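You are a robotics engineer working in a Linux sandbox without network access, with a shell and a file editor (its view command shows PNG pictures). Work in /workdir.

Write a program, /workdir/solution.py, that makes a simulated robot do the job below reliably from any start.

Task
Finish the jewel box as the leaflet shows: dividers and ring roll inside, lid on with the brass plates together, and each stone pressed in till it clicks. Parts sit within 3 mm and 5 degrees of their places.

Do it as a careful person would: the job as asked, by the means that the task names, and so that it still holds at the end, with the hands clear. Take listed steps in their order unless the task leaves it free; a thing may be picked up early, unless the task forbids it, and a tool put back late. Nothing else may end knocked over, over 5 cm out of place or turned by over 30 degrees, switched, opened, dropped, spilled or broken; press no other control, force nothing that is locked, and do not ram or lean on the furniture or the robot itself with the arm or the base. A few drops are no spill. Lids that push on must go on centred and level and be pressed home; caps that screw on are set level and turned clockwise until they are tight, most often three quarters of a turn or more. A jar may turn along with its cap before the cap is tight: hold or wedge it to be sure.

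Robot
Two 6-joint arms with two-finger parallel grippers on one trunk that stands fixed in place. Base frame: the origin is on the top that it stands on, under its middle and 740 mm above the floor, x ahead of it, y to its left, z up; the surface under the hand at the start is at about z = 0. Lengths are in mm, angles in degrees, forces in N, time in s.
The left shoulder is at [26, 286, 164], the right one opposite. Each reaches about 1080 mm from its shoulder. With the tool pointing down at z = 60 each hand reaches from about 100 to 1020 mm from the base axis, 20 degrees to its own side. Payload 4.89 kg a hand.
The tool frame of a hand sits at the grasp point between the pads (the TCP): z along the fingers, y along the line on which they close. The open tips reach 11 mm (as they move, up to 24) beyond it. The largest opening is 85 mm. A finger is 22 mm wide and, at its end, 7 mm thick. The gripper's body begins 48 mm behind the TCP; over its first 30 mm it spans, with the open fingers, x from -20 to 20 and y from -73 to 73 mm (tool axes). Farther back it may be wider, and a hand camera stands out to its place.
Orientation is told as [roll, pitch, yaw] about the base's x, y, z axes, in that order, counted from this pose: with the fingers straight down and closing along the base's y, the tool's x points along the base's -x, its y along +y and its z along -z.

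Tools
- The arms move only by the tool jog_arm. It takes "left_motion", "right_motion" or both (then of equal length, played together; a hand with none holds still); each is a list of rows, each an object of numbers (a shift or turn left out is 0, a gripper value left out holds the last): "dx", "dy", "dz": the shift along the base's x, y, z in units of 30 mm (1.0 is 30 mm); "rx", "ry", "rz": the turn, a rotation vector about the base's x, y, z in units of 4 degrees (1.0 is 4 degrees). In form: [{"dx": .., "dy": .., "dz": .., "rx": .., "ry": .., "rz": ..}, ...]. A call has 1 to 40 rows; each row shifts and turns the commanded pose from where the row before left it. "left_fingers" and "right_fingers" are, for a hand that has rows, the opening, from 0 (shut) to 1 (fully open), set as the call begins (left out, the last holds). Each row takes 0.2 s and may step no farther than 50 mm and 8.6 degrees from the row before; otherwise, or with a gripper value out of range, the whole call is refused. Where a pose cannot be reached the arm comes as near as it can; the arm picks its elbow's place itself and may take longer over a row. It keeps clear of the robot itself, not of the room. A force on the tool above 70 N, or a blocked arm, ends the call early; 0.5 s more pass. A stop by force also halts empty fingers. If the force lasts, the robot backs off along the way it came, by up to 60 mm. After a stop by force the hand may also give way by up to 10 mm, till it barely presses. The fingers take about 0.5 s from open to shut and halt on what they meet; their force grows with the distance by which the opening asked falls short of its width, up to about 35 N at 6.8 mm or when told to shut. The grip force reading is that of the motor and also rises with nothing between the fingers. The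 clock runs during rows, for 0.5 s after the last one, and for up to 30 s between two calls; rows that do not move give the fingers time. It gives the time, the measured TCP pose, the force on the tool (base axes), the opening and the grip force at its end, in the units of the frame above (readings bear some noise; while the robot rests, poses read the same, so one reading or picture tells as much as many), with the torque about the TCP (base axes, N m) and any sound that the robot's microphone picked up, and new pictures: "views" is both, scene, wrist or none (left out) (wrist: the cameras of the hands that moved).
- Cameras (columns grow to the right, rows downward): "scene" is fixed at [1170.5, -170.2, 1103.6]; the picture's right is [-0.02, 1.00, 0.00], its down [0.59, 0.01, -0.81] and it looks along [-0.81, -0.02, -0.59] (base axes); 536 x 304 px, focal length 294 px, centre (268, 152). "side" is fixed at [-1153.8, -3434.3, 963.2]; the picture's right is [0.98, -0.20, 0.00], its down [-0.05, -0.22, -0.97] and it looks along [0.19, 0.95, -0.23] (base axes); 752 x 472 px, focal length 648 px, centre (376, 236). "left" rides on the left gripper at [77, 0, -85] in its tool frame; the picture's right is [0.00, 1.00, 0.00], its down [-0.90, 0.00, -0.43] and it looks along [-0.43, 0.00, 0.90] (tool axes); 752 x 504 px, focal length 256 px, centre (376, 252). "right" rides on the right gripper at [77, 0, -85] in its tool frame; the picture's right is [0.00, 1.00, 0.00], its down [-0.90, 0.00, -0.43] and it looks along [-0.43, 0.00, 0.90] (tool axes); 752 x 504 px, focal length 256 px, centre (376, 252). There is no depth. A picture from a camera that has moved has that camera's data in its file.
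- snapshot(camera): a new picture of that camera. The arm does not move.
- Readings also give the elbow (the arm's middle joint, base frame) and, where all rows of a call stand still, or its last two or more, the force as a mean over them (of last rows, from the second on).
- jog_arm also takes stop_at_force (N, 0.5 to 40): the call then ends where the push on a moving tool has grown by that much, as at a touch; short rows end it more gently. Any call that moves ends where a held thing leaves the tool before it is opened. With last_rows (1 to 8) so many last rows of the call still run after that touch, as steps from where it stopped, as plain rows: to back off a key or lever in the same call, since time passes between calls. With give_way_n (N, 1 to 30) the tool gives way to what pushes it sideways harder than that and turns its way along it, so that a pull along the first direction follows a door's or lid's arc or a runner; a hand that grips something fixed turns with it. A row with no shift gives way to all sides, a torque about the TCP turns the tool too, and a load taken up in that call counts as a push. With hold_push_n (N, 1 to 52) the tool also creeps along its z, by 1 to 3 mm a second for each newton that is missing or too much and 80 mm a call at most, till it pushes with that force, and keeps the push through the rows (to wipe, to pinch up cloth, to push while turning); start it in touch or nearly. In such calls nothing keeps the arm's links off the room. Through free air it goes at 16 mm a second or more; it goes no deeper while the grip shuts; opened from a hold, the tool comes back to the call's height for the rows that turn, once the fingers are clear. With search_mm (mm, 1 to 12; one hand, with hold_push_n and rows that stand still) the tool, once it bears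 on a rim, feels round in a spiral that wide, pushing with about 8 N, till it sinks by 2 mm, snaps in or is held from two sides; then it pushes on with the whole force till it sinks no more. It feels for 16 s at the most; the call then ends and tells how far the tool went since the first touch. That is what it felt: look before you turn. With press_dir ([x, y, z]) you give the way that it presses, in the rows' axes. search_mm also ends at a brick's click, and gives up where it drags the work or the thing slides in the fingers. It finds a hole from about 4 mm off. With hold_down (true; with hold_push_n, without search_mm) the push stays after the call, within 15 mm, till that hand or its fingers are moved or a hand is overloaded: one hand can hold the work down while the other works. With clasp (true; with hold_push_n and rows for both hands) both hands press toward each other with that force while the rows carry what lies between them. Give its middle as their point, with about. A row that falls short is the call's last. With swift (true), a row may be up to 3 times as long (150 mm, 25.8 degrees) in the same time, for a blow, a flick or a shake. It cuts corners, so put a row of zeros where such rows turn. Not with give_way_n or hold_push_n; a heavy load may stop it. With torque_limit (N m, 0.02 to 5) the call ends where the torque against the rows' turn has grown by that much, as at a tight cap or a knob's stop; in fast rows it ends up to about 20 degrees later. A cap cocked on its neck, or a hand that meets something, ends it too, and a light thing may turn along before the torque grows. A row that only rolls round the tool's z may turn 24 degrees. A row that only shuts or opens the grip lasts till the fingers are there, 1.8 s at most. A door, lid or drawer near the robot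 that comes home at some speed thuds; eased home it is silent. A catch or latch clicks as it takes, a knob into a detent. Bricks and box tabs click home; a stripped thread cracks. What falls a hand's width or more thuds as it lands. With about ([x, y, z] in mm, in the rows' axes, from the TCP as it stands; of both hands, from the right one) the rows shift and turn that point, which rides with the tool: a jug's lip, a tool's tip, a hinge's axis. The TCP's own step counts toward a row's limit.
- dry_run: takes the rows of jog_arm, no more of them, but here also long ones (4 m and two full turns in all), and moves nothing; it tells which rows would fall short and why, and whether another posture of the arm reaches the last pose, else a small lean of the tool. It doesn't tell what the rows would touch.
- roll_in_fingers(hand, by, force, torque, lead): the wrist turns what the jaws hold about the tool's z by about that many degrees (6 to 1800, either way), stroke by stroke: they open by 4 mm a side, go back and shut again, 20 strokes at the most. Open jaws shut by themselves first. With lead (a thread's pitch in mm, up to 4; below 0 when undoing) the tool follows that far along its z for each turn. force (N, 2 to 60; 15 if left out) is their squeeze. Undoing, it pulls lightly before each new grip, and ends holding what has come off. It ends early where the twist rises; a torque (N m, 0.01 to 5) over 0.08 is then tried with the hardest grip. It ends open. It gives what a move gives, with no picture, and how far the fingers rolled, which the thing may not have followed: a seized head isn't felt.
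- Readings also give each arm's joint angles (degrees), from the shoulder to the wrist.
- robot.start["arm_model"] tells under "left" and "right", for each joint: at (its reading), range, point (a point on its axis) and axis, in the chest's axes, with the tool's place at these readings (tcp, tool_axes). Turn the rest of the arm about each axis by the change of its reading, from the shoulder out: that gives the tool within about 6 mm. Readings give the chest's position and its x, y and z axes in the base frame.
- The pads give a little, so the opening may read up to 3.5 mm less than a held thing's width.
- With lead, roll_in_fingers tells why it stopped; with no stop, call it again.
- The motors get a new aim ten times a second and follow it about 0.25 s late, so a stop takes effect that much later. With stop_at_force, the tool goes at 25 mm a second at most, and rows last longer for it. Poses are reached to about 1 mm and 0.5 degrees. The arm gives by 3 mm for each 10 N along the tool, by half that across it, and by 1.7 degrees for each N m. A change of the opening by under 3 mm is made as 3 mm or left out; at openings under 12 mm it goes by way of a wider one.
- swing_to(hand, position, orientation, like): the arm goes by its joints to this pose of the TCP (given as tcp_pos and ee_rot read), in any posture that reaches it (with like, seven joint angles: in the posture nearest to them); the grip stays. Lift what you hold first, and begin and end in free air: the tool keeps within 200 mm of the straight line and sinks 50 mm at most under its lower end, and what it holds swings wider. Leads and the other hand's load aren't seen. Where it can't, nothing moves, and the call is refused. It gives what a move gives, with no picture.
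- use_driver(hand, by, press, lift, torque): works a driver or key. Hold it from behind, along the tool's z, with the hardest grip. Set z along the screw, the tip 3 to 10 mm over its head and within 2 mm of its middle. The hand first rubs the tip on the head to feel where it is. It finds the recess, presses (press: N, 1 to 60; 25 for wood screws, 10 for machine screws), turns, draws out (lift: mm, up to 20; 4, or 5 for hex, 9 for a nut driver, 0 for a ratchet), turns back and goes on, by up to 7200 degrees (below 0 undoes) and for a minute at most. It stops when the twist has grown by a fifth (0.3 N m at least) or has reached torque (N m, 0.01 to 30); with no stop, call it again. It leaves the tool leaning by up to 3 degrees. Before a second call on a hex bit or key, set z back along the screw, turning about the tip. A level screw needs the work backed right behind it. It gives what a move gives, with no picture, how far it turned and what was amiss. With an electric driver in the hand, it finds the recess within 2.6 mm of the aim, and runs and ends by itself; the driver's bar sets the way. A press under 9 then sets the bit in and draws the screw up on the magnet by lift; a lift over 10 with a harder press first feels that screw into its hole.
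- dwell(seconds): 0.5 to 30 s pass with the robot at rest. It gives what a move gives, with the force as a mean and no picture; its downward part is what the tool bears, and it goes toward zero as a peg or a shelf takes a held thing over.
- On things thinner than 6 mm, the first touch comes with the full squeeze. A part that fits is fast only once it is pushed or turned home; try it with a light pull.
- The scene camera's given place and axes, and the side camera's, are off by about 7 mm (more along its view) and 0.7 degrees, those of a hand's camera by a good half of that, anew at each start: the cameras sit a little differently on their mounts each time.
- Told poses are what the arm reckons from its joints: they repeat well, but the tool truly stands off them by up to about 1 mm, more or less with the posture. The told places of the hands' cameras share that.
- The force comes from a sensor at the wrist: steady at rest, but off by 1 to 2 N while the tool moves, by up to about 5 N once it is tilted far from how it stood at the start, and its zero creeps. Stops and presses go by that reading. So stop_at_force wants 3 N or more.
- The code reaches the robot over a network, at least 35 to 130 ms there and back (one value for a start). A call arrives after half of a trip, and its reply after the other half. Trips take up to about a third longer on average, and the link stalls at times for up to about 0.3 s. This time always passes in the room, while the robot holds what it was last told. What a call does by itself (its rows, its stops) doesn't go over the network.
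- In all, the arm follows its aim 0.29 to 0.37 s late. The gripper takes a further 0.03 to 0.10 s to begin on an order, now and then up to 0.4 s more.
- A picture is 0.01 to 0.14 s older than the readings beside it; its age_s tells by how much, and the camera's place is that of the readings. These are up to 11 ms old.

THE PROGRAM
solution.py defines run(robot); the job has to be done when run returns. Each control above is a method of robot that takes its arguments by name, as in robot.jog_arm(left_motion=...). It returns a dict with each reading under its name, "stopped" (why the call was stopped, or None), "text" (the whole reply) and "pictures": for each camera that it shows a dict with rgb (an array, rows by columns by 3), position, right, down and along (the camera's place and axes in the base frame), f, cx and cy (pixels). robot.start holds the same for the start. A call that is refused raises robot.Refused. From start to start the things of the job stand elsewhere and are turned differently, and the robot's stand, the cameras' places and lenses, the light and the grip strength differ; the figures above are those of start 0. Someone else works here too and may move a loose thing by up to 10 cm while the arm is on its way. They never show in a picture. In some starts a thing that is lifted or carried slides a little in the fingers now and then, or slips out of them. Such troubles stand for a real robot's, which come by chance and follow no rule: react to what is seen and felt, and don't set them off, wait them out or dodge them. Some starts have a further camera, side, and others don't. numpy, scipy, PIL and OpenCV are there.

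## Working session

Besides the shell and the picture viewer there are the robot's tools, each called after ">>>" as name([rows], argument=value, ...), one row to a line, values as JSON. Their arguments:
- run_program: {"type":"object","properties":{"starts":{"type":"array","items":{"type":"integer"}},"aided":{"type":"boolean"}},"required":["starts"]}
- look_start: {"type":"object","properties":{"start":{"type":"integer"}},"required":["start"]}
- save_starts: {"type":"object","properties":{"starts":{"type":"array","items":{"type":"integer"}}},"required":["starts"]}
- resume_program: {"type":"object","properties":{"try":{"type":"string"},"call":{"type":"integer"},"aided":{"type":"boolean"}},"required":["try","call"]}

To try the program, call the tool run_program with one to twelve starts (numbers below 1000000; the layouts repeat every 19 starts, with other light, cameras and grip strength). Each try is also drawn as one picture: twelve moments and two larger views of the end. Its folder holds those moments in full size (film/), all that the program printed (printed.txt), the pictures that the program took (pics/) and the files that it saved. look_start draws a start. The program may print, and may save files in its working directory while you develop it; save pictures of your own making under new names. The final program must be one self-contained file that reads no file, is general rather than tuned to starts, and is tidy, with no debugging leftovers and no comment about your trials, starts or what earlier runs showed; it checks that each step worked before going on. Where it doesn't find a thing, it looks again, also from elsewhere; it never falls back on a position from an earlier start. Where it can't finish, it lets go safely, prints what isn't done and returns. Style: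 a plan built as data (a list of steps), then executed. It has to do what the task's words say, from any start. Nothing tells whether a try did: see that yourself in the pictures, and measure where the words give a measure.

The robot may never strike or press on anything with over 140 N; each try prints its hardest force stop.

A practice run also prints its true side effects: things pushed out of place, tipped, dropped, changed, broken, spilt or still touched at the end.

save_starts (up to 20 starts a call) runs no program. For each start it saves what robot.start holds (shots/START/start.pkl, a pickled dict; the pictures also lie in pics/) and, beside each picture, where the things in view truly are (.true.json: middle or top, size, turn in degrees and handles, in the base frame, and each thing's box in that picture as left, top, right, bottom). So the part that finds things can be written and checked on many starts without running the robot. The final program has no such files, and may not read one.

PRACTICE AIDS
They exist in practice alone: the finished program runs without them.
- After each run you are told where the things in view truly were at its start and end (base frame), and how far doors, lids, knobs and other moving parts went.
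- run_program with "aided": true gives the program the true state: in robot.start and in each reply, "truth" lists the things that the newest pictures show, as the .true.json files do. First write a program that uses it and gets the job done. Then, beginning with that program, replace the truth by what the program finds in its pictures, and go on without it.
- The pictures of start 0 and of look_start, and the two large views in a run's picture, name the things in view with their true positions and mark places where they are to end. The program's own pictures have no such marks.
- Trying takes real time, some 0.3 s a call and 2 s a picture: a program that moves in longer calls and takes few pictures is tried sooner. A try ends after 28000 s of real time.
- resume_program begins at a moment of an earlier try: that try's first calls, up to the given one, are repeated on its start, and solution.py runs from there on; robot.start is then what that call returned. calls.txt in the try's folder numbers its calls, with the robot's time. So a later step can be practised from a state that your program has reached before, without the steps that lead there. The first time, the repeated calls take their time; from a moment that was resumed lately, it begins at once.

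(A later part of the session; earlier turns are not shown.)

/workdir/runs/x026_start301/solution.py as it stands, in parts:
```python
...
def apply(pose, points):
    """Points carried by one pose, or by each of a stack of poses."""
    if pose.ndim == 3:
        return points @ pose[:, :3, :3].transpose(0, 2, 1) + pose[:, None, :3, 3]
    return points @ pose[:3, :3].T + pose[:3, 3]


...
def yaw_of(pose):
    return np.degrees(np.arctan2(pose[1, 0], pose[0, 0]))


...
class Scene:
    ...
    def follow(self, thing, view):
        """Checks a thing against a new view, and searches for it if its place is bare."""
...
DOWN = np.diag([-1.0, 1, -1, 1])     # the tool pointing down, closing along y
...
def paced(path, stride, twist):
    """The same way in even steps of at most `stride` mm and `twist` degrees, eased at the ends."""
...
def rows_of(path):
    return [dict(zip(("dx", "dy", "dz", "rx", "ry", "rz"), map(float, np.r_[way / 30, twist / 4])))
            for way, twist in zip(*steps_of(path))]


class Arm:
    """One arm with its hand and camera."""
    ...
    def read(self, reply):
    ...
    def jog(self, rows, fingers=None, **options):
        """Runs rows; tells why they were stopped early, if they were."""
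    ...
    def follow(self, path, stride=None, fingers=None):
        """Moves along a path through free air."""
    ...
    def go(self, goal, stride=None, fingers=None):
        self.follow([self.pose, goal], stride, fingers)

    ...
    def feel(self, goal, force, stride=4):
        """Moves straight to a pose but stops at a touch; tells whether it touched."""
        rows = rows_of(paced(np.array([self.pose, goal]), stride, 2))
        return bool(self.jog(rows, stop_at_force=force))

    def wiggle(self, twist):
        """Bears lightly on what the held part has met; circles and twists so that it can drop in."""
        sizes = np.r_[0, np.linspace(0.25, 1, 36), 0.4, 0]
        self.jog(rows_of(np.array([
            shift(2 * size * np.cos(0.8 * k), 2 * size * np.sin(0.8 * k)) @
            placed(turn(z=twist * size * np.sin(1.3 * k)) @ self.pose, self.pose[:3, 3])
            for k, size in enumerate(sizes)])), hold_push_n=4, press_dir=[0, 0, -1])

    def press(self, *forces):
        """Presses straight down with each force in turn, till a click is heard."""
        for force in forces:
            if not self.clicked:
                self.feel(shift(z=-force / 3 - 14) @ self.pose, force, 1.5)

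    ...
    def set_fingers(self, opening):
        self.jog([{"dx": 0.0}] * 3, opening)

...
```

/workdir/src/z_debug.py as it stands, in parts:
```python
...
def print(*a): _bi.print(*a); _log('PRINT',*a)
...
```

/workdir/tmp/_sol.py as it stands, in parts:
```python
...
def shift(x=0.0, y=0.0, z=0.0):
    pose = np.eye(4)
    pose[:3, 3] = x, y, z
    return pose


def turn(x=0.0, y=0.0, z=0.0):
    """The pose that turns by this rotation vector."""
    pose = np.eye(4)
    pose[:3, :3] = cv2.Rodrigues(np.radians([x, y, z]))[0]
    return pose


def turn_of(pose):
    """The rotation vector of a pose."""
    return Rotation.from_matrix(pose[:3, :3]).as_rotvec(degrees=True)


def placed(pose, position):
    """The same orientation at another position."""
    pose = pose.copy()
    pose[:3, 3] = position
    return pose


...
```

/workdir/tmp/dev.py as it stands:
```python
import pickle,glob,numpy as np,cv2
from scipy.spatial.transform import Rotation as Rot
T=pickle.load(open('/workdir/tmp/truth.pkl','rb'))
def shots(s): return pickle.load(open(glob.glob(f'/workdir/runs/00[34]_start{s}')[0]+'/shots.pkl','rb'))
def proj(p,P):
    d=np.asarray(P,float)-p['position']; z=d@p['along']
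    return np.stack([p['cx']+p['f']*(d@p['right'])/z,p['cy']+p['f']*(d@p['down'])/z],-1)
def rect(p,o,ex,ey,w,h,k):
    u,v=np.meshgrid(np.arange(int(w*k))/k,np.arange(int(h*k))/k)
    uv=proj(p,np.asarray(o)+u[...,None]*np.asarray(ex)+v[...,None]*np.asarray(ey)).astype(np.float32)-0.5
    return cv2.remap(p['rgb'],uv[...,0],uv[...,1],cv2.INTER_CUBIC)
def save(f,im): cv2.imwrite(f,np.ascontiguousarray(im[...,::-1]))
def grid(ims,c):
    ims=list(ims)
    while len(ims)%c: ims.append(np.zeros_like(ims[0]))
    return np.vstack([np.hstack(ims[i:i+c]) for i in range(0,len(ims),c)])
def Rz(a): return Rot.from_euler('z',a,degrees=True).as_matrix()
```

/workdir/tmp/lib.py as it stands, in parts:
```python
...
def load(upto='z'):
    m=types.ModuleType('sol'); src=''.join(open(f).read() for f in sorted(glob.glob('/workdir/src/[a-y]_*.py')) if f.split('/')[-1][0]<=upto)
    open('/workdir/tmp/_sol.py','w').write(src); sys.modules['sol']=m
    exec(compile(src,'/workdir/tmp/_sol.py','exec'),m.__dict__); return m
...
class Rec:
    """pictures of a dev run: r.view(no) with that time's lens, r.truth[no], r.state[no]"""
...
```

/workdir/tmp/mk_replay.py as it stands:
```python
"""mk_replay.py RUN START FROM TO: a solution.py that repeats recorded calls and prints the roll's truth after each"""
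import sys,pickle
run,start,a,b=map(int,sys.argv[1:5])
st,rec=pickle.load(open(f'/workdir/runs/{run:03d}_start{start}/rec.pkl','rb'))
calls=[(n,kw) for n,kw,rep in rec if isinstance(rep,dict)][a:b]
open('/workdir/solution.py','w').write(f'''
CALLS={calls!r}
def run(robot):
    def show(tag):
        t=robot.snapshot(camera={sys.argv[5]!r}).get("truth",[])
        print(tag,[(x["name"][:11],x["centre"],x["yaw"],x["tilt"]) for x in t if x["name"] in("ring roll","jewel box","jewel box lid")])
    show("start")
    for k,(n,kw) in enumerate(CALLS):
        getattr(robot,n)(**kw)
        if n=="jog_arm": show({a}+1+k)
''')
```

>>> resume_program(try="runs/029_start316", call=231, aided=true)

```text
start 316: the program ran to its end; ended at 337 s after 22 calls; force stops 0; side effects: none; picture: runs/030_start316/film.png
truly, at the start (base frame, mm): jewel box middle [193.0, 265.0, 21.0], turned 158.0 degrees; short divider middle [395.0, 210.0, 17.0], turned -93.0 degrees; long divider middle [447.0, 208.0, 17.0], turned -93.0 degrees; ring roll middle [173.0, 92.0, 12.0], turned 121.0 degrees; jewel box lid middle [430.0, -320.0, 23.0], turned 109.0 degrees; oval stone middle [417.0, -51.0, 8.0], turned -32.0 degrees; oval stone middle [318.0, 54.0, 8.0], turned -133.0 degrees; round stone middle [215.0, -241.0, 14.0], turned -63.0 degrees; round stone middle [230.0, -21.0, 8.0], turned 46.0 degrees; square stone middle [344.0, 105.0, 7.0], turned 58.0 degrees; square stone middle [274.0, -9.0, 7.0], turned -142.0 degrees; leaflet middle [617.0, 30.0, 133.0], turned -90.0 degrees; divider rack middle [421.0, 209.0, 6.0], turned -93.0 degrees
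truly, at the end (base frame, mm): jewel box middle [193.0, 265.0, 21.0], turned 159.0 degrees; short divider middle [213.0, 258.0, 21.0], turned -111.0 degrees; long divider middle [193.0, 266.0, 21.0], turned 159.0 degrees; ring roll middle [160.0, 252.0, 20.0], turned 160.0 degrees; jewel box lid middle [193.0, 265.0, 58.0], turned 159.0 degrees; oval stone middle [417.0, -51.0, 8.0], turned -32.0 degrees; oval stone middle [318.0, 54.0, 8.0], turned -133.0 degrees; round stone middle [215.0, -241.0, 14.0], turned -63.0 degrees; round stone middle [230.0, -21.0, 8.0], turned 46.0 degrees; square stone middle [344.0, 105.0, 7.0], turned 58.0 degrees; square stone middle [274.0, -9.0, 7.0], turned -142.0 degrees; divider rack middle [421.0, 209.0, 6.0], turned -93.0 degrees
start [('jewel box', [193.0, 265.0, 21.0], 159.0, 0), ('ring roll', [160.0, 252.0, 20.0], 160.0, 0), ('jewel box l', [230.0, 281.0, 90.0], 159.0, 0)]
232 [('jewel box', [193.0, 265.0, 21.0], 159.0, 0), ('ring roll', [160.0, 252.0, 20.0], 160.0, 0), ('jewel box l', [193.0, 264.0, 91.0], 159.0, 0)]
233 [('jewel box', [193.0, 265.0, 21.0], 159.0, 0), ('ring roll', [160.0, 252.0, 20.0], 160.0, 0), ('jewel box l', [193.0, 265.0, 71.0], 159.0, 0)]
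234 [('jewel box', [193.0, 265.0, 21.0], 159.0, 0), ('ring roll', [160.0, 252.0, 20.0], 160.0, 0), ('jewel box l', [193.0, 265.0, 72.0], 159.0, 0)]
235 [('jewel box', [193.0, 265.0, 21.0], 159.0, 0), ('ring roll', [160.0, 252.0, 20.0], 160.0, 0), ('jewel box l', [193.0, 265.0, 73.0], 159.0, 0)]
236 [('jewel box', [193.0, 265.0, 21.0], 159.0, 0), ('ring roll', [160.0, 252.0, 20.0], 160.0, 0), ('jewel box l', [193.0, 265.0, 72.0], 159.0, 0)]
237 [('jewel box', [193.0, 265.0, 21.0], 159.0, 0), ('ring roll', [160.0, 252.0, 20.0], 160.0, 0), ('jewel box l', [193.0, 265.0, 58.0], 159.0, 0)]
238 [('jewel box', [193.0, 265.0, 21.0], 159.0, 0), ('ring roll', [160.0, 252.0, 20.0], 160.0, 0), ('jewel box l', [193.0, 265.0, 58.0], 159.0, 0)]
239 [('jewel box', [193.0, 265.0, 21.0], 159.0, 0), ('ring roll', [160.0, 252.0, 20.0], 160.0, 0), ('jewel box l', [193.0, 265.0, 58.0], 159.0, 0)]
240 [('jewel box', [193.0, 265.0, 21.0], 159.0, 0), ('ring roll', [160.0, 252.0, 20.0], 160.0, 0), ('jewel box l', [193.0, 265.0, 58.0], 159.0, 0)]
242 [('jewel box', [193.0, 265.0, 21.0], 159.0, 0), ('ring roll', [160.0, 252.0, 20.0], 160.0, 0), ('jewel box l', [193.0, 265.0, 58.0], 159.0, 0)]
```

```bash
cd /workdir/tmp; python mk_replay.py 29 316 237 237 right
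```

```text
(no output)
```

>>> resume_program(try="runs/029_start316", call=237, aided=true)

```text
start 316: the program ran to its end; ended at 329 s after 1 calls; force stops 0; side effects: casket lid is still touched; picture: runs/031_start316/film.png
truly, at the start (base frame, mm): jewel box middle [193.0, 265.0, 21.0], turned 158.0 degrees; short divider middle [395.0, 210.0, 17.0], turned -93.0 degrees; long divider middle [447.0, 208.0, 17.0], turned -93.0 degrees; ring roll middle [173.0, 92.0, 12.0], turned 121.0 degrees; jewel box lid middle [430.0, -320.0, 23.0], turned 109.0 degrees; oval stone middle [417.0, -51.0, 8.0], turned -32.0 degrees; oval stone middle [318.0, 54.0, 8.0], turned -133.0 degrees; round stone middle [215.0, -241.0, 14.0], turned -63.0 degrees; round stone middle [230.0, -21.0, 8.0], turned 46.0 degrees; square stone middle [344.0, 105.0, 7.0], turned 58.0 degrees; square stone middle [274.0, -9.0, 7.0], turned -142.0 degrees; leaflet middle [617.0, 30.0, 133.0], turned -90.0 degrees; divider rack middle [421.0, 209.0, 6.0], turned -93.0 degrees
truly, at the end (base frame, mm): jewel box middle [194.0, 266.0, 21.0], turned 158.0 degrees; jewel box lid middle [194.0, 265.0, 58.0], turned 158.0 degrees; oval stone middle [417.0, -51.0, 8.0], turned -32.0 degrees; oval stone middle [318.0, 54.0, 8.0], turned -133.0 degrees; square stone middle [344.0, 105.0, 7.0], turned 58.0 degrees; divider rack middle [421.0, 209.0, 6.0], turned -93.0 degrees; stone board middle [202.0, -160.0, 3.0], turned -97.0 degrees
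start [('jewel box', [194.0, 266.0, 21.0], 158.0, 0), ('jewel box l', [194.0, 265.0, 58.0], 158.0, 0)]
```

```bash
cd /workdir; cd tmp; cat > t_x.py <<'EOF'
from lib import *
S=load('d'); 
r=Rec(S,(29,316)); prev=None; k=0; n_=0
# joint readings and residuals in runs of small moves
for n,kw,rep in r.rec:
    if not isinstance(rep,dict): continue
    k+=1
    if n=='jog_arm' and 225<k<243: print(k,rep['right_joint angles'])
EOF
OMP_NUM_THREADS=1 python t_x.py
```

```text
226 [26.3, 6.3, 0.0, 132.2, 138.4, 90.0, 37.7]
227 [26.3, 3.9, 0.0, 131.1, 134.9, 89.9, 37.7]
229 [65.8, 35.6, 0.0, 77.1, 112.8, 90.3, 41.5]
232 [67.8, 32.4, 0.0, 82.1, 114.4, 89.8, 43.6]
233 [67.8, 33.7, 0.0, 83.1, 116.7, 89.8, 44.1]
234 [68.0, 33.6, 0.0, 83.2, 116.9, 90.2, 44.3]
235 [68.0, 33.5, 0.0, 83.2, 116.9, 90.2, 43.8]
236 [67.8, 33.5, 0.0, 83.3, 116.7, 89.8, 43.6]
237 [67.9, 34.7, 0.0, 84.0, 118.5, 90.0, 43.8]
238 [67.8, 34.7, 0.0, 84.0, 118.5, 90.0, 43.9]
239 [67.9, 34.7, 0.0, 84.0, 118.5, 90.0, 43.9]
240 [67.8, 32.2, 0.0, 81.5, 113.6, 90.0, 43.9]
242 [65.5, 32.0, 0.0, 74.4, 106.3, 89.5, 50.7]
```

```bash
cd /workdir/tmp; cat > t_cmd.py <<'EOF'
from lib import *
S=load('d'); DOWN=np.diag([-1.0,1,-1,1])
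def pose(rep,side):
    p=S.shift(*rep[side+'_tcp_pos']); p[:3,:3]=S.Rotation.from_euler('xyz',rep[side+'_ee_rot'],True).as_matrix(); return p@DOWN
np.set_printoptions(suppress=True,linewidth=200)
for run in [(29,316),(26,300),(27,311),(26,305)]:
    r=Rec(S,run); c={s:pose(r.start,s) for s in('left','right')}; R=[];k=0
    for n,kw,rep in r.rec:
        if not isinstance(rep,dict): continue
        k+=1
        if n!='jog_arm': continue
        side='left' if 'left_motion' in kw else 'right'; m=pose(rep,side); p=c[side]
        for row in kw[side+'_motion']:
            g=lambda *a:np.array([row.get(x,0) for x in a])
            p=S.placed(S.turn(*g('rx','ry','rz')*4)@p,p[:3,3]+30*g('dx','dy','dz'))
        if rep['stopped'] or 'hold_push_n' in kw:
            if 'line' in (rep['stopped'] or '') or 'hold_push_n' in kw: p=S.placed(p,[*p[:2,3],m[2,3]])
            else: p=m
        e=np.r_[(m-p)[:3,3],S.turn_of(m@np.linalg.inv(p))]; c[side]=p; R.append(e)
        if run==(29,316) and (k<75 or 205<k<243): print(k,side[0],len(kw[side+'_motion']),e.round(2),'S'*bool(rep['stopped']))
    R=np.array(R); print(run,'mean',R.mean(0).round(2),'sd',R.std(0).round(2),'sd diff',np.diff(R,axis=0).std(0).round(2),'max',abs(R).max(0).round(1))
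EOF
OMP_NUM_THREADS=1 python t_cmd.py
```

```text
2 r 36 [ 0.12  0.45  0.4  -0.23 -0.19 -0.1 ] 
3 l 3 [ 0.1 -0.2  0.6  0.  -0.1  0. ] 
5 l 8 [-0.2   0.4   0.   -0.16 -0.15 -0.  ] 
8 l 13 [-0.9  -0.1   1.1  -0.2  -0.25 -0.2 ] 
11 l 6 [-0.2   0.3   1.   -0.22  0.08  0.05] 
14 l 10 [-0.2   0.8   0.2  -0.01  0.11  0.3 ] 
17 l 15 [-0.03  1.23  0.73 -0.26 -0.2  -0.06] 
20 l 16 [-0.21  0.94  0.94 -0.28  0.05 -0.11] 
23 l 16 [ 0.31  0.91  1.49 -0.1  -0.11 -0.17] 
26 l 7 [-0.5   0.47  1.49 -0.1  -0.13  0.11] 
29 l 6 [-0.37  0.73  1.45  0.06  0.2  -0.  ] 
37 l 14 [ 0.2   1.97  1.22  0.1   0.02 -0.09] 
39 l 3 [-0.23  1.15  1.19 -0.11 -0.18  0.18] 
40 l 3 [ 0.33  1.43  1.16  0.11  0.16 -0.04] 
41 l 3 [-0.01  1.81  0.93 -0.1  -0.05 -0.27] 
42 l 3 [ 0.46  1.49  1.3   0.11  0.29 -0.09] 
43 l 11 [-0.15  1.81  2.33 -0.1   0.08  0.09] 
44 l 3 [-0.66  1.93  2.17  0.19 -0.05 -0.21] 
45 l 3 [ 0.13  2.25  1.8  -0.09  0.31 -0.03] 
46 l 3 [-0.18  1.48  1.43 -0.3   0.1   0.14] 
47 l 3 [ 0.61  2.    2.27 -0.01 -0.03 -0.15] 
48 l 3 [ 0.61  2.    2.17 -0.01 -0.03 -0.15] 
49 l 3 [ 0.01  2.    1.57 -0.01 -0.03 -0.15] 
51 l 1 [ 0.11  2.1   2.36 -0.01 -0.03 -0.15] 
52 l 4 [ 0.15  1.46  2.29 -0.11  0.32  0.08] 
54 l 6 [ 0.12  1.66  2.09  0.05  0.11 -0.03] 
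57 l 14 [-0.    1.66  1.86  0.19  0.05  0.07] 
65 l 15 [-0.1   1.87  2.7   0.08  0.16  0.05] 
67 l 3 [-0.51  2.54  2.54  0.09  0.04  0.15] 
68 l 11 [ 0.04  2.15  2.15  0.1  -0.09  0.25] 
69 l 3 [ 0.04  2.15  2.25  0.1  -0.09 -0.25] 
70 l 3 [-0.26  2.45  2.05  0.1  -0.09 -0.25] 
72 l 12 [-0.73  2.1   2.35  0.26  0.11  0.11] 
74 l 3 [-0.29  2.6   2.05  0.07 -0.12  0.06] 
207 r 3 [3.84 1.92 2.02 0.4  0.12 0.1 ] 
208 r 15 [ 3.79  0.63  2.04  0.33 -0.04  0.02] 
209 r 3 [ 3.55  0.54  2.26  0.27 -0.2  -0.07] 
210 r 3 [ 3.55  0.54  2.26  0.27 -0.2   0.03] 
211 r 3 [ 2.85  0.44  2.06  0.27 -0.2  -0.07] 
213 r 11 [ 3.77  0.72  2.3   0.54 -0.05 -0.02] 
214 r 4 [ 3.77  0.89  2.01  0.26 -0.07 -0.06] 
216 r 6 [4.37 0.44 2.31 0.34 0.08 0.24] 
219 r 4 [ 3.76  0.94  2.26  0.44 -0.13  0.14] 
223 r 5 [ 3.5   1.    2.18  0.43 -0.11  0.02] 
225 r 15 [ 3.97  1.    1.9   0.53 -0.11  0.04] 
226 r 3 [ 3.87  1.    1.9   0.53 -0.11 -0.06] 
227 r 3 [ 3.37  0.6   2.4   0.53 -0.11 -0.06] 
229 r 21 [ 3.75  1.16  1.78  0.51 -0.08  0.21] 
232 r 5 [3.51 0.44 2.47 0.52 0.16 0.41] 
233 r 4 [3.48 0.71 1.75 0.53 0.4  0.13] 
234 r 3 [ 3.34  0.88  2.03  0.55  0.1  -0.16] 
235 r 3 [ 3.3   0.95  2.61  0.58 -0.19  0.05] 
236 r 3 [3.16 0.22 2.39 0.59 0.05 0.26] 
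237 r 12 [ 3.26  1.02  0.    0.45 -0.13  0.06] S
238 r 15 [ 3.26  1.12  0.    0.45 -0.13  0.06] S
239 r 3 [ 3.26  1.12  0.    0.45 -0.13  0.06] 
240 r 5 [ 3.46  0.62  0.58  0.45 -0.13  0.06] 
242 r 4 [ 3.58  0.27 -0.15  0.51  0.24 -0.14] 
(29, 316) mean [2.64 0.34 0.34 0.18 0.12 0.04] sd [1.79 1.71 1.03 0.29 0.27 0.18] sd diff [0.49 0.56 0.46 0.2  0.23 0.2 ] max [5.8 3.5 3.  0.7 0.8 0.6]
(26, 300) mean [ 1.94 -2.09 -0.05  0.11 -0.09 -0.16] sd [1.39 0.93 0.95 0.24 0.21 0.18] sd diff [0.52 0.44 0.82 0.17 0.2  0.16] max [5.2 4.2 5.5 0.7 0.8 0.6]
(27, 311) mean [-0.73 -0.77  0.24  0.06  0.06  0.18] sd [0.78 0.51 0.7  0.15 0.17 0.18] sd diff [0.37 0.35 0.4  0.17 0.19 0.14] max [2.2 2.1 1.6 0.4 0.4 0.6]
(26, 305) mean [-0.42 -0.4   0.23  0.03 -0.05 -0.02] sd [0.73 0.95 0.64 0.16 0.17 0.17] sd diff [0.38 0.45 0.46 0.18 0.17 0.15] max [1.9 2.3 2.5 0.4 0.5 0.4]
```

```bash
cd /workdir/tmp; python - <<'EOF'
import pickle
st,rec=pickle.load(open('/workdir/runs/029_start316/rec.pkl','rb'))
am={s:{'point':[list(map(float,st['arm_model'][s]['point'][0]))]} for s in('left','right')}
open('exp_head.py','w').write(f'\nAM={am!r}\n')
EOF
cat > exp_lid.py <<'EOF'
def run(robot):
    robot.start=dict(robot.start,arm_model=AM); arm=Arm(robot,'right'); g=np.random.default_rng(1); log=open('exp.txt','w')
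    def truth():
        t={x['name']:x for x in robot.snapshot(camera='right').get('truth',[])}
        return [np.r_[t[k]['centre'][:2],t[k]['yaw']] if k in t else np.full(3,np.nan) for k in('jewel box','ring roll')]
    seat=placed(turn(z=24)@DOWN,[193.9,265.2,83.1]); before=truth()
    def down(z): return placed(arm.pose,[*arm.pose[:2,3],seat[2,3]+z])
    def h(): return arm.pose[2,3]-seat[2,3]
    for k in range(N):
        var=VARS[k%len(VARS)]; d=g.normal(size=3)*[.9,.9,.4]
        goal=placed(turn(z=d[2])@seat,seat[:3,3]+[d[0],d[1],14]); arm.go(goal,15); arm.go(goal,15); d=np.r_[(arm.pose-seat)[:2,3],turn_of(arm.pose@inv(seat))[2]]; seq=''
        for wig in (0,1,1):
            if wig:
                if var=='A': arm.wiggle(1)
                else:
                    top=arm.pose; sizes=np.linspace(.25,1,36)
                    ring=[shift(2*s*np.cos(.8*i),2*s*np.sin(.8*i))@placed(turn(z=s*np.sin(1.3*i))@top,top[:3,3]) for i,s in enumerate(sizes)]
                    last=top
                    for i in range(0,36,6):
                        st=arm.jog(rows_of(np.array([last]+ring[i:i+6])),hold_push_n=2,press_dir=[0,0,-1]); last=ring[i+5]; seq+='w'+'!'*bool(st)
                        if (top-arm.pose)[2,3]>2: break
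                seq+='W'
            if var=='A': arm.feel(down(-7),5,2)
            else:
                if not arm.feel(down(3),3,.6): arm.feel(down(-7),5,2)
            seq+=f'{h():.0f} '
            if h()<4: break
        if h()<4: seat=placed(turn(z=yaw_of(arm.pose@DOWN))@DOWN,[*arm.pose[:2,3],seat[2,3]])
        arm.feel(down(9),30,1); arm.go(down(20),10); now=truth()
        print(var,d.round(1),seq,'box',now[0]-before[0],'roll',now[1]-before[1],file=log,flush=True); before=now
EOF
cat ../src/[a-f]_*.py exp_head.py exp_lid.py > ../solution.py; echo "N=60; VARS='AB'" >> ../solution.py
```

```text
(no output)
```

>>> resume_program(try="runs/029_start316", call=231, aided=true)

```text
start 316: the program ran to its end; ended at 1159 s after 454 calls; force stops 0; side effects: casket lid is still touched; picture: runs/032_start316/film.png
truly, at the start (base frame, mm): jewel box middle [193.0, 265.0, 21.0], turned 158.0 degrees; short divider middle [395.0, 210.0, 17.0], turned -93.0 degrees; long divider middle [447.0, 208.0, 17.0], turned -93.0 degrees; ring roll middle [173.0, 92.0, 12.0], turned 121.0 degrees; jewel box lid middle [430.0, -320.0, 23.0], turned 109.0 degrees; oval stone middle [417.0, -51.0, 8.0], turned -32.0 degrees; oval stone middle [318.0, 54.0, 8.0], turned -133.0 degrees; round stone middle [215.0, -241.0, 14.0], turned -63.0 degrees; round stone middle [230.0, -21.0, 8.0], turned 46.0 degrees; square stone middle [344.0, 105.0, 7.0], turned 58.0 degrees; square stone middle [274.0, -9.0, 7.0], turned -142.0 degrees; leaflet middle [617.0, 30.0, 133.0], turned -90.0 degrees; divider rack middle [421.0, 209.0, 6.0], turned -93.0 degrees
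truly, at the end (base frame, mm): jewel box middle [191.0, 273.0, 21.0], turned 161.0 degrees; jewel box lid middle [189.0, 274.0, 80.0], turned 160.0 degrees; oval stone middle [417.0, -51.0, 8.0], turned -32.0 degrees; oval stone middle [318.0, 54.0, 8.0], turned -133.0 degrees; square stone middle [344.0, 105.0, 7.0], turned 58.0 degrees; square stone middle [274.0, -9.0, 7.0], turned -142.0 degrees; divider rack middle [421.0, 209.0, 6.0], turned -93.0 degrees; stone board middle [202.0, -160.0, 3.0], turned -97.0 degrees
```

```bash
cd /workdir; cat runs/032_start316/exp.txt
```

```text
A [ 0.8  0.4 -0.2] 8 W2  box [0. 2. 3.] roll [nan nan nan]
B [-0.9  0.7  0. ] 8 wwwwW2  box [-1.  0.  3.] roll [nan nan nan]
A [-0.1  0.8  0.5] 3  box [0. 0. 0.] roll [nan nan nan]
B [ 0.9 -0.1  0.1] 7 wwwW2  box [1. 0. 1.] roll [nan nan nan]
A [-0.9 -0.6  0.1] 2  box [0. 0. 0.] roll [nan nan nan]
B [ 1.1 -0.2 -0. ] 2  box [0. 0. 0.] roll [nan nan nan]
A [-0.9 -0.3 -0.5] 2  box [0. 0. 0.] roll [nan nan nan]
B [0.  1.3 0.5] 8 wwW3  box [0. 1. 1.] roll [nan nan nan]
A [-3.5 -1.1  0. ] 8 W6 W5  box [ 0. -1.  1.] roll [nan nan nan]
B [-0.1  0.4  0.4] 7 wwW2  box [-1.  2.  0.] roll [nan nan nan]
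A [ 1.1 -0.7 -0.5] 2  box [1. 0. 0.] roll [nan nan nan]
B [1.8 1.  0.4] 7 wwwW5 wwW2  box [2. 2. 1.] roll [nan nan nan]
A [-0.3 -1.4  0.5] 2  box [ 0. -1.  0.] roll [nan nan nan]
B [ 0.1 -1.3 -0.5] 6 wW2  box [ 0. -1.  0.] roll [nan nan nan]
A [-0.4 -1.2 -0. ] 2  box [0. 0. 0.] roll [nan nan nan]
B [ 0.1  0.2 -0.5] 2  box [ 0. -1. -1.] roll [nan nan nan]
A [ 1.2  0.6 -0.1] 6 W1  box [-1.  2.  1.] roll [nan nan nan]
B [-0.3  0.7 -0.2] 5 wW1  box [ 0.  0. -1.] roll [nan nan nan]
A [ 0.7 -0.8  0.5] 1  box [ 0. -1.  1.] roll [nan nan nan]
B [ 0.3 -1.7 -0. ] 7 wwwwW1  box [ 1. -3. -1.] roll [nan nan nan]
A [ 0.  -0.2  0. ] 1  box [0. 0. 0.] roll [nan nan nan]
B [-1.2  0.  -0.5] 1  box [0. 0. 0.] roll [nan nan nan]
A [ 0.5  0.2 -1. ] 6 W0  box [ 0.  1. -1.] roll [nan nan nan]
B [ 0.3  1.5 -0.1] 1  box [0. 0. 0.] roll [nan nan nan]
A [-0.3  0.5 -0. ] 1  box [0. 0. 0.] roll [nan nan nan]
B [ 0.9  0.3 -0.5] 1  box [0. 1. 0.] roll [nan nan nan]
A [ 0.  -0.9  0. ] 1  box [ 0. -1. -1.] roll [nan nan nan]
B [ 0.1 -1.4 -0.6] 7 wW1  box [ 0. -1.  0.] roll [nan nan nan]
A [ 1.2  1.1 -0.5] 1  box [0. 0. 0.] roll [nan nan nan]
B [ 0.2 -0.1  0.5] 5 wW1  box [ 0.  0. -1.] roll [nan nan nan]
A [ 1.1  0.1 -0. ] 5 W0  box [1. 1. 0.] roll [nan nan nan]
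B [-0.3  0.6 -1.1] 6 wwW0  box [-1.  0.  0.] roll [nan nan nan]
A [ 0.1 -0.1 -0.5] 0  box [0. 1. 0.] roll [nan nan nan]
B [ 0.1 -1.1  0.5] 0  box [0. 0. 0.] roll [nan nan nan]
A [0.1 0.7 0.5] 0  box [0. 0. 0.] roll [nan nan nan]
B [ 0.1  0.  -0.5] 0  box [0. 0. 0.] roll [nan nan nan]
A [ 1.9  0.2 -0.5] 5 W-0  box [ 1.  0. -1.] roll [nan nan nan]
B [ 0.  -0.1  0.4] -0  box [0. 0. 0.] roll [nan nan nan]
A [-0.4 -0.4 -0.4] -0  box [0. 0. 0.] roll [nan nan nan]
B [ 1.1 -0.7  0.4] 4 wW-0  box [0. 0. 0.] roll [nan nan nan]
A [ 2.3 -1.6 -0.9] 4 W-1  box [ 1. -2. -1.] roll [nan nan nan]
B [ 1.3  2.1 -0.5] 4 wwW-0  box [0. 2. 0.] roll [nan nan nan]
A [-1.2  0.6 -0.5] 5 W-1  box [-2.  3.  0.] roll [nan nan nan]
B [-0.6 -0.4  0.4] -1  box [ 0. -1.  0.] roll [nan nan nan]
A [ 0.4  0.5 -0.5] -1  box [-1.  0.  0.] roll [nan nan nan]
B [-0.3 -0.4 -0.5] 4  box [0. 0. 0.] roll [nan nan nan]
A [ 0.2 -1.1 -0.6] 4 W-2  box [-2.  0. -1.] roll [nan nan nan]
B [ 2.1  0.2 -0.1] 2  box [0. 0. 0.] roll [nan nan nan]
A [ 0.6  0.3 -0.2] 2  box [0. 0. 0.] roll [nan nan nan]
B [ 0.2  0.  -0.4] 4  box [0. 0. 0.] roll [nan nan nan]
A [ 1.1 -0.6 -0.5] 4  box [0. 0. 0.] roll [nan nan nan]
B [-0.6  0.   0.5] 2  box [ 0.  0. -1.] roll [nan nan nan]
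A [-1.3  0.2 -0.7] 3  box [0. 0. 0.] roll [nan nan nan]
B [0.  1.1 0. ] -2  box [0. 0. 0.] roll [nan nan nan]
A [-1.1  0.6  0.1] 3  box [0. 0. 0.] roll [nan nan nan]
B [ 1.1  1.8 -0. ] 4 wwW-2  box [-1.  3.  0.] roll [nan nan nan]
A [ 0.2 -0.1  0. ] -2  box [0. 0. 0.] roll [nan nan nan]
B [-0.1  0.5  0.1] 1  box [0. 0. 0.] roll [nan nan nan]
A [-1.8  0.5 -0.6] 2  box [0. 0. 0.] roll [nan nan nan]
B [-0.4  0.4  0.7] 3  box [0. 0. 0.] roll [nan nan nan]
```

```bash
cd /workdir/tmp; python - <<'EOF'
s=open('exp_lid.py').read()
s=s.replace("""        if h()<4: seat=placed(turn(z=yaw_of(arm.pose@DOWN))@DOWN,[*arm.pose[:2,3],seat[2,3]])
        arm.feel(down(9),30,1); arm.go(down(20),10); now=truth()
""","""        if h()<(4 if k<2 else 2): seat=placed(turn(z=yaw_of(arm.pose@DOWN))@DOWN,arm.pose[:3,3])
        arm.feel(down(10),30,1.5); arm.follow([arm.pose,down(30),shift(45,20,35)@seat],20); now=truth(); arm.go(shift(z=30)@seat,20)
""").replace("if h()<4: break","if h()<(4 if k<2 else 2): break").replace("default_rng(1)","default_rng(2)")
open('exp_lid.py','w').write(s)
EOF
cat ../src/[a-f]_*.py exp_head.py exp_lid.py > ../solution.py; echo "N=70; VARS='AB'" >> ../solution.py
```

```text
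(no output)
```

>>> resume_program(try="runs/029_start316", call=231, aided=true)

```text
start 316: the program crashed; ended at 1037 s after 367 calls; force stops 0; side effects: casket lid is still touched; picture: runs/033_start316/film.png
truly, at the start (base frame, mm): jewel box middle [193.0, 265.0, 21.0], turned 158.0 degrees; short divider middle [395.0, 210.0, 17.0], turned -93.0 degrees; long divider middle [447.0, 208.0, 17.0], turned -93.0 degrees; ring roll middle [173.0, 92.0, 12.0], turned 121.0 degrees; jewel box lid middle [430.0, -320.0, 23.0], turned 109.0 degrees; oval stone middle [417.0, -51.0, 8.0], turned -32.0 degrees; oval stone middle [318.0, 54.0, 8.0], turned -133.0 degrees; round stone middle [215.0, -241.0, 14.0], turned -63.0 degrees; round stone middle [230.0, -21.0, 8.0], turned 46.0 degrees; square stone middle [344.0, 105.0, 7.0], turned 58.0 degrees; square stone middle [274.0, -9.0, 7.0], turned -142.0 degrees; leaflet middle [617.0, 30.0, 133.0], turned -90.0 degrees; divider rack middle [421.0, 209.0, 6.0], turned -93.0 degrees
truly, at the end (base frame, mm): jewel box middle [232.0, 293.0, 21.0], turned 169.0 degrees; jewel box lid middle [233.0, 292.0, 129.0], turned 166.0 degrees; oval stone middle [417.0, -51.0, 8.0], turned -32.0 degrees; oval stone middle [318.0, 54.0, 8.0], turned -133.0 degrees; round stone middle [230.0, -21.0, 8.0], turned 46.0 degrees; square stone middle [344.0, 105.0, 7.0], turned 58.0 degrees; square stone middle [274.0, -9.0, 7.0], turned -142.0 degrees; divider rack middle [421.0, 209.0, 6.0], turned -93.0 degrees
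Traceback (most recent call last):
  File "solution.py", line 1282, in run
    arm.feel(down(10),30,1.5); arm.follow([arm.pose,down(30),shift(45,20,35)@seat],20); now=truth(); arm.go(shift(z=30)@seat,20)
                               ~~~~~~~~~~^^^^^^^^^^^^^^^^^^^^^^^^^^^^^^^^^^^^^^^^^^^^^
  File "solution.py", line 1184, in follow
    raise Trouble("the hand was stopped on its way" if stopped else "the arm fell short")
<run_path>.Trouble: the arm fell short
```

```bash
cd /workdir; cat runs/033_start316/exp.txt | sort -s -k1,1
```

```text
A [-0.2 -0.3 -0.3] 3  box [0. 0. 0.] roll [0. 0. 0.]
A [0.  0.3 0. ] 0  box [0. 0. 0.] roll [0. 0. 0.]
A [-0.6 -0.5 -0. ] -0  box [-1.  0.  0.] roll [0. 0. 0.]
A [ 0.1 -0.7  0.5] 3 W-1  box [0. 0. 3.] roll [ 1. -2.  3.]
A [-0.9  0.7  1. ] 5 W-0  box [-1.  2.  1.] roll [-1.  1.  1.]
A [0.7 0.5 0.5] 5 W-0  box [0. 1. 0.] roll [1. 1. 0.]
A [ 0.1  0.  -0.3] 10 W-0  box [1. 1. 0.] roll [ 0.  2. -1.]
A [-1.  -0.9 -0.5] 4 W-0  box [ 0. -1.  0.] roll [-1.  0.  0.]
A [-1.3  1.2  0.1] 4 W-0  box [-1.  0. -2.] roll [-1.  1. -2.]
A [0.5 1.  1.1] 10 W-0  box [1. 1. 0.] roll [1. 1. 0.]
A [0.1 0.2 0.4] 0  box [0. 0. 1.] roll [0. 0. 1.]
A [-0.7 -2.4  0.6] 6 W6 W6  box [0. 0. 0.] roll [0. 0. 0.]
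A [-1.  -0.2 -0.3] 6 W0  box [-3. -4. -2.] roll [-4. -2. -2.]
A [-0.1 -0.7 -0.1] 4 W-1  box [ 2.  3. -1.] roll [ 1.  3. -1.]
A [-0.2 -0.4 -0.6] 0  box [0. 0. 0.] roll [0. 0. 0.]
A [ 0.5 -0.3  0.1] 6 W5 W5  box [1. 0. 0.] roll [1. 0. 0.]
B [-2.2  1.8  0.6] 6 wwwW4 wwwW0  box [-1.  2.  2.] roll [-1.  1.  2.]
B [-1.2  1.4  0.1] 5 wwwW-0  box [1. 2. 1.] roll [1. 1. 1.]
B [-0.6  0.9 -0.4] 5 wwwW0  box [0. 1. 2.] roll [0. 0. 2.]
B [0.9 0.9 0. ] 0  box [0. 0. 0.] roll [0. 0. 0.]
B [-0.7 -1.6 -0.5] 7 wwwW0  box [-1. -1.  0.] roll [-1. -1.  0.]
B [ 0.8  0.8 -0.1] 0  box [0. 0. 0.] roll [0. 0. 0.]
B [0.4 0.6 0.5] 11 wW4 wW-0  box [0. 0. 0.] roll [ 1. -1.  1.]
B [ 0.8 -0.2  0.5] 0  box [0. 0. 0.] roll [0. 0. 0.]
B [-0.5 -0.1  0.4] 13 wwwwW7 wwwwW0  box [0. 0. 0.] roll [0. 0. 0.]
B [ 0.1 -1.2 -0.4] 0  box [0. 0. 0.] roll [ 0. -1.  0.]
B [ 0.   0.  -0.4] 14 wwwwwwW12 wwwwwW9  box [4. 3. 3.] roll [5. 2. 3.]
B [ 0.1  1.4 -0.2] 9 wwW7 wwwwwwW6  box [0. 1. 0.] roll [0. 0. 0.]
B [-0.7 -0.8  1. ] 14 wwwwW5 wwwwwW2  box [-1. -1.  0.] roll [ 0. -1.  0.]
B [-0.2  0.8  0. ] 7 wwwwW-0  box [0. 0. 0.] roll [0. 0. 0.]
B [ 0.6  0.1 -0.3] 13 wwwwW10 wW7  box [3. 3. 3.] roll [4. 2. 3.]
B [ 0.3 -0.9 -0.1] 15 wwwwwwW14 wwwwwwW12  box [0. 0. 0.] roll [0. 1. 0.]
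```

```bash
cd /workdir/tmp; python - <<'EOF'
import pickle
st,rec=pickle.load(open('/workdir/runs/029_start316/rec.pkl','rb'))
calls=[(n,kw) for n,kw,rep in rec if isinstance(rep,dict)]
open('/workdir/solution.py','w').write(f'''
CALLS={calls[236:242]!r}
def run(robot):
    def show(tag):
        t=robot.snapshot(camera="right").get("truth",[])
        print(tag,[(x["name"][:11],x["centre"],x["yaw"],x["tilt"]) for x in t if x["name"] in("ring roll","jewel box","jewel box lid")])
    for k,(n,kw) in enumerate(CALLS):
        r=getattr(robot,n)(**kw)
        if n=="jog_arm": show(237+k)
''')
EOF
```

```text
(no output)
```

>>> resume_program(try="runs/029_start316", call=236, aided=true)

```text
start 316: the program ran to its end; ended at 337 s after 11 calls; force stops 0; side effects: none; picture: runs/034_start316/film.png
truly, at the start (base frame, mm): jewel box middle [193.0, 265.0, 21.0], turned 158.0 degrees; short divider middle [395.0, 210.0, 17.0], turned -93.0 degrees; long divider middle [447.0, 208.0, 17.0], turned -93.0 degrees; ring roll middle [173.0, 92.0, 12.0], turned 121.0 degrees; jewel box lid middle [430.0, -320.0, 23.0], turned 109.0 degrees; oval stone middle [417.0, -51.0, 8.0], turned -32.0 degrees; oval stone middle [318.0, 54.0, 8.0], turned -133.0 degrees; round stone middle [215.0, -241.0, 14.0], turned -63.0 degrees; round stone middle [230.0, -21.0, 8.0], turned 46.0 degrees; square stone middle [344.0, 105.0, 7.0], turned 58.0 degrees; square stone middle [274.0, -9.0, 7.0], turned -142.0 degrees; leaflet middle [617.0, 30.0, 133.0], turned -90.0 degrees; divider rack middle [421.0, 209.0, 6.0], turned -93.0 degrees
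truly, at the end (base frame, mm): jewel box middle [194.0, 266.0, 21.0], turned 158.0 degrees; jewel box lid middle [194.0, 265.0, 58.0], turned 158.0 degrees; oval stone middle [417.0, -51.0, 8.0], turned -32.0 degrees; oval stone middle [318.0, 54.0, 8.0], turned -133.0 degrees; round stone middle [230.0, -21.0, 8.0], turned 46.0 degrees; square stone middle [344.0, 105.0, 7.0], turned 58.0 degrees; square stone middle [274.0, -9.0, 7.0], turned -142.0 degrees; divider rack middle [421.0, 209.0, 6.0], turned -93.0 degrees
237 [('jewel box', [194.0, 266.0, 21.0], 158.0, 0), ('jewel box l', [194.0, 265.0, 58.0], 158.0, 0)]
238 [('jewel box', [194.0, 266.0, 21.0], 158.0, 0), ('jewel box l', [194.0, 265.0, 58.0], 158.0, 0)]
239 [('jewel box', [194.0, 266.0, 21.0], 158.0, 0), ('jewel box l', [194.0, 265.0, 58.0], 158.0, 0)]
240 [('jewel box', [194.0, 266.0, 21.0], 158.0, 0), ('jewel box l', [194.0, 265.0, 58.0], 158.0, 0)]
242 [('jewel box', [194.0, 266.0, 21.0], 158.0, 0), ('jewel box l', [194.0, 265.0, 58.0], 158.0, 0)]
```

```bash
cd /workdir/tmp; cat > mk_var.py <<'EOF'
import pickle,sys
st,rec=pickle.load(open('/workdir/runs/029_start316/rec.pkl','rb'))
calls=[(n,kw) for n,kw,rep in rec if isinstance(rep,dict)]
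kw=calls[236][1]
if sys.argv[1]!='same':
    s=float(sys.argv[1]); kw=dict(kw,right_motion=[{'dz':-s/30}]*int(20.8/s))
open('/workdir/solution.py','w').write(f'''
def run(robot):
    r=robot.jog_arm(**{kw!r}); print(r["right_tcp_pos"],r["stopped"][:30] if r["stopped"] else None, r.get("heard"))
    robot.jog_arm(right_motion=[{{"dz":1/30}}]*12+[{{"dz":.25}}]*3+[{{"dx":.3,"dy":.14}}]*5)
    t=robot.snapshot(camera="right").get("truth",[])
    print([(x["name"][:11],x["centre"],x["yaw"],x["tilt"]) for x in t if x["name"] in("ring roll","jewel box","jewel box lid")])
''')
EOF
python mk_var.py same
```

```text
(no output)
```

>>> resume_program(try="runs/029_start316", call=236, aided=true)

```text
start 316: the program ran to its end; ended at 334 s after 3 calls; force stops 0; side effects: casket lid is still touched; picture: runs/035_start316/film.png
truly, at the start (base frame, mm): jewel box middle [193.0, 265.0, 21.0], turned 158.0 degrees; short divider middle [395.0, 210.0, 17.0], turned -93.0 degrees; long divider middle [447.0, 208.0, 17.0], turned -93.0 degrees; ring roll middle [173.0, 92.0, 12.0], turned 121.0 degrees; jewel box lid middle [430.0, -320.0, 23.0], turned 109.0 degrees; oval stone middle [417.0, -51.0, 8.0], turned -32.0 degrees; oval stone middle [318.0, 54.0, 8.0], turned -133.0 degrees; round stone middle [215.0, -241.0, 14.0], turned -63.0 degrees; round stone middle [230.0, -21.0, 8.0], turned 46.0 degrees; square stone middle [344.0, 105.0, 7.0], turned 58.0 degrees; square stone middle [274.0, -9.0, 7.0], turned -142.0 degrees; leaflet middle [617.0, 30.0, 133.0], turned -90.0 degrees; divider rack middle [421.0, 209.0, 6.0], turned -93.0 degrees
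truly, at the end (base frame, mm): jewel box middle [194.0, 266.0, 21.0], turned 158.0 degrees; short divider middle [214.0, 258.0, 21.0], turned -111.0 degrees; long divider middle [194.0, 266.0, 21.0], turned 158.0 degrees; ring roll middle [156.0, 255.0, 20.0], turned 161.0 degrees; jewel box lid middle [239.0, 286.0, 93.0], turned 158.0 degrees; oval stone middle [417.0, -51.0, 8.0], turned -32.0 degrees; oval stone middle [318.0, 54.0, 8.0], turned -133.0 degrees; square stone middle [344.0, 105.0, 7.0], turned 58.0 degrees; divider rack middle [421.0, 209.0, 6.0], turned -93.0 degrees
[194.2, 265.1, 83.2] stopped in row 12 (right hand) None
[('jewel box', [194.0, 266.0, 21.0], 158.0, 0), ('ring roll', [156.0, 255.0, 20.0], 161.0, 0), ('jewel box l', [239.0, 286.0, 93.0], 158.0, 0)]
```

```bash
cd /workdir/tmp; python mk_var.py 0.7
```

```text
(no output)
```

>>> resume_program(try="runs/029_start316", call=236, aided=true)

```text
start 316: the program ran to its end; ended at 336 s after 3 calls; force stops 0; side effects: casket lid is still touched; picture: runs/036_start316/film.png
truly, at the start (base frame, mm): jewel box middle [193.0, 265.0, 21.0], turned 158.0 degrees; short divider middle [395.0, 210.0, 17.0], turned -93.0 degrees; long divider middle [447.0, 208.0, 17.0], turned -93.0 degrees; ring roll middle [173.0, 92.0, 12.0], turned 121.0 degrees; jewel box lid middle [430.0, -320.0, 23.0], turned 109.0 degrees; oval stone middle [417.0, -51.0, 8.0], turned -32.0 degrees; oval stone middle [318.0, 54.0, 8.0], turned -133.0 degrees; round stone middle [215.0, -241.0, 14.0], turned -63.0 degrees; round stone middle [230.0, -21.0, 8.0], turned 46.0 degrees; square stone middle [344.0, 105.0, 7.0], turned 58.0 degrees; square stone middle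 [274.0, -9.0, 7.0], turned -142.0 degrees; leaflet middle [617.0, 30.0, 133.0], turned -90.0 degrees; divider rack middle [421.0, 209.0, 6.0], turned -93.0 degrees
truly, at the end (base frame, mm): jewel box middle [193.0, 265.0, 21.0], turned 159.0 degrees; short divider middle [213.0, 257.0, 21.0], turned -111.0 degrees; long divider middle [193.0, 265.0, 21.0], turned 159.0 degrees; ring roll middle [160.0, 251.0, 20.0], turned 160.0 degrees; jewel box lid middle [238.0, 285.0, 92.0], turned 160.0 degrees; oval stone middle [417.0, -51.0, 8.0], turned -32.0 degrees; oval stone middle [318.0, 54.0, 8.0], turned -133.0 degrees; square stone middle [344.0, 105.0, 7.0], turned 58.0 degrees; divider rack middle [421.0, 209.0, 6.0], turned -93.0 degrees
[194.0, 264.9, 86.1] stopped in row 24 (right hand) None
[('jewel box', [193.0, 265.0, 21.0], 159.0, 0), ('ring roll', [160.0, 251.0, 20.0], 160.0, 0), ('jewel box l', [238.0, 285.0, 92.0], 160.0, 0)]
```

```bash
cd /workdir/tmp; cat > exp_lid.py <<'EOF'
def run(robot):
    robot.start=dict(robot.start,arm_model=AM); arm=Arm(robot,'right'); g=np.random.default_rng(SEED); log=open('exp.txt','w')
    def truth():
        t={x['name']:x for x in robot.snapshot(camera='right').get('truth',[])}
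        b,r,l=(t.get(k) for k in('jewel box','ring roll','jewel box lid'))
        return np.r_[b['centre'][:2],b['yaw']],(np.r_[r['centre'][:2],r['yaw']] if r else np.full(3,np.nan))
    seat=placed(turn(z=24)@DOWN,[193.9,265.2,83.1]); before=truth()
    def down(z): return placed(arm.pose,[*arm.pose[:2,3],seat[2,3]+z])
    def h(): return arm.pose[2,3]-seat[2,3]
    hard=[0]; jog=arm.jog
    def spy(*a,**k):
        s=jog(*a,**k); hard[0]+=bool(s and '70 N' in s); return s
    arm.jog=spy
    for k in range(N):
        var=VARS[k%len(VARS)]; d=g.normal(size=3)*[.55,.55,.25]*(k>0); hard[0]=0
        goal=placed(turn(z=d[2])@seat,seat[:3,3]+[d[0],d[1],14]); arm.jog(rows_of(paced(np.array([arm.pose,goal]),15,4))+[{'dx':0.}]); d=np.r_[(arm.pose-seat)[:2,3],turn_of(arm.pose@inv(seat))[2]]; seq=''
        for wig in (0,1,1,1):
            if wig:
                if var=='F' and h()<5.5 and 'R' not in seq:
                    arm.set_fingers(26); arm.jog(rows_of(np.array([arm.pose,down(0)]))); arm.set_fingers(0); seq+='R'
                elif var=='D':
                    top=arm.pose; sizes=np.linspace(.25,1,36)
                    ring=[shift(2*s*np.cos(.8*i),2*s*np.sin(.8*i))@placed(turn(z=s*np.sin(1.3*i))@top,top[:3,3]) for i,s in enumerate(sizes)]
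                    last=top
                    for i in range(0,36,9):
                        arm.jog(rows_of(np.array([last]+ring[i:i+9])),hold_push_n=2,press_dir=[0,0,-1]); last=ring[i+8]; seq+='w'
                        if h()<1.5: break
                else: arm.wiggle(1); seq+='W'
            arm.feel(down(-7),5,2 if var=='A' else .7)
            seq+=f'{h():.0f} '
            if h()<1.5: break
        if h()<4.5: arm.press(18); seq+=f'P{h():.0f}'
        arm.set_fingers(28); z=down(0); z=placed(turn(z=yaw_of(z@DOWN))@DOWN,z[:3,3]); ok=h()<1.5
        if ok: arm.jog(rows_of(np.array([arm.pose,z])))
        arm.set_fingers(0)
        if ok: seat=placed(turn(z=yaw_of(arm.pose@DOWN))@DOWN,[*arm.pose[:2,3],83.1])
        arm.jog(rows_of(paced(np.array([arm.pose,down(10)]),1.5,2))+rows_of(paced(np.array([down(10),down(30),shift(45,20,35)@seat]),20,4))); now=truth()
        arm.jog(rows_of(paced(np.array([arm.pose,shift(z=30)@seat]),25,4)))
        def rel(s): return apply(turn(z=-s[0][2]),np.r_[s[1][:2]-s[0][:2],0])[:2]
        print(var,d.round(1),seq,'HARD'*hard[0],'box',now[0]-before[0],'roll',(rel(now)-rel(before)).round(1),file=log,flush=True); before=now
        if not ok: print('NOT SEATED',file=log,flush=True); break
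EOF
cat ../src/[a-f]_*.py exp_head.py exp_lid.py > ../solution.py; echo "N=120; VARS='CADF'; SEED=3" >> ../solution.py
```

```text
(no output)
```

>>> resume_program(try="runs/029_start316", call=231, aided=true)

```text
start 316: the program ran to its end; ended at 2575 s after 1137 calls; force stops 0; side effects: casket lid is still touched; picture: runs/037_start316/film.png
truly, at the start (base frame, mm): jewel box middle [193.0, 265.0, 21.0], turned 158.0 degrees; short divider middle [395.0, 210.0, 17.0], turned -93.0 degrees; long divider middle [447.0, 208.0, 17.0], turned -93.0 degrees; ring roll middle [173.0, 92.0, 12.0], turned 121.0 degrees; jewel box lid middle [430.0, -320.0, 23.0], turned 109.0 degrees; oval stone middle [417.0, -51.0, 8.0], turned -32.0 degrees; oval stone middle [318.0, 54.0, 8.0], turned -133.0 degrees; round stone middle [215.0, -241.0, 14.0], turned -63.0 degrees; round stone middle [230.0, -21.0, 8.0], turned 46.0 degrees; square stone middle [344.0, 105.0, 7.0], turned 58.0 degrees; square stone middle [274.0, -9.0, 7.0], turned -142.0 degrees; leaflet middle [617.0, 30.0, 133.0], turned -90.0 degrees; divider rack middle [421.0, 209.0, 6.0], turned -93.0 degrees
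truly, at the end (base frame, mm): jewel box middle [197.0, 280.0, 21.0], turned -152.0 degrees; jewel box lid middle [201.0, 273.0, 94.0], turned -157.0 degrees; oval stone middle [417.0, -51.0, 8.0], turned -32.0 degrees; oval stone middle [318.0, 54.0, 8.0], turned -133.0 degrees; square stone middle [344.0, 105.0, 7.0], turned 58.0 degrees; divider rack middle [421.0, 209.0, 6.0], turned -93.0 degrees; stone board middle [202.0, -160.0, 3.0], turned -97.0 degrees
```

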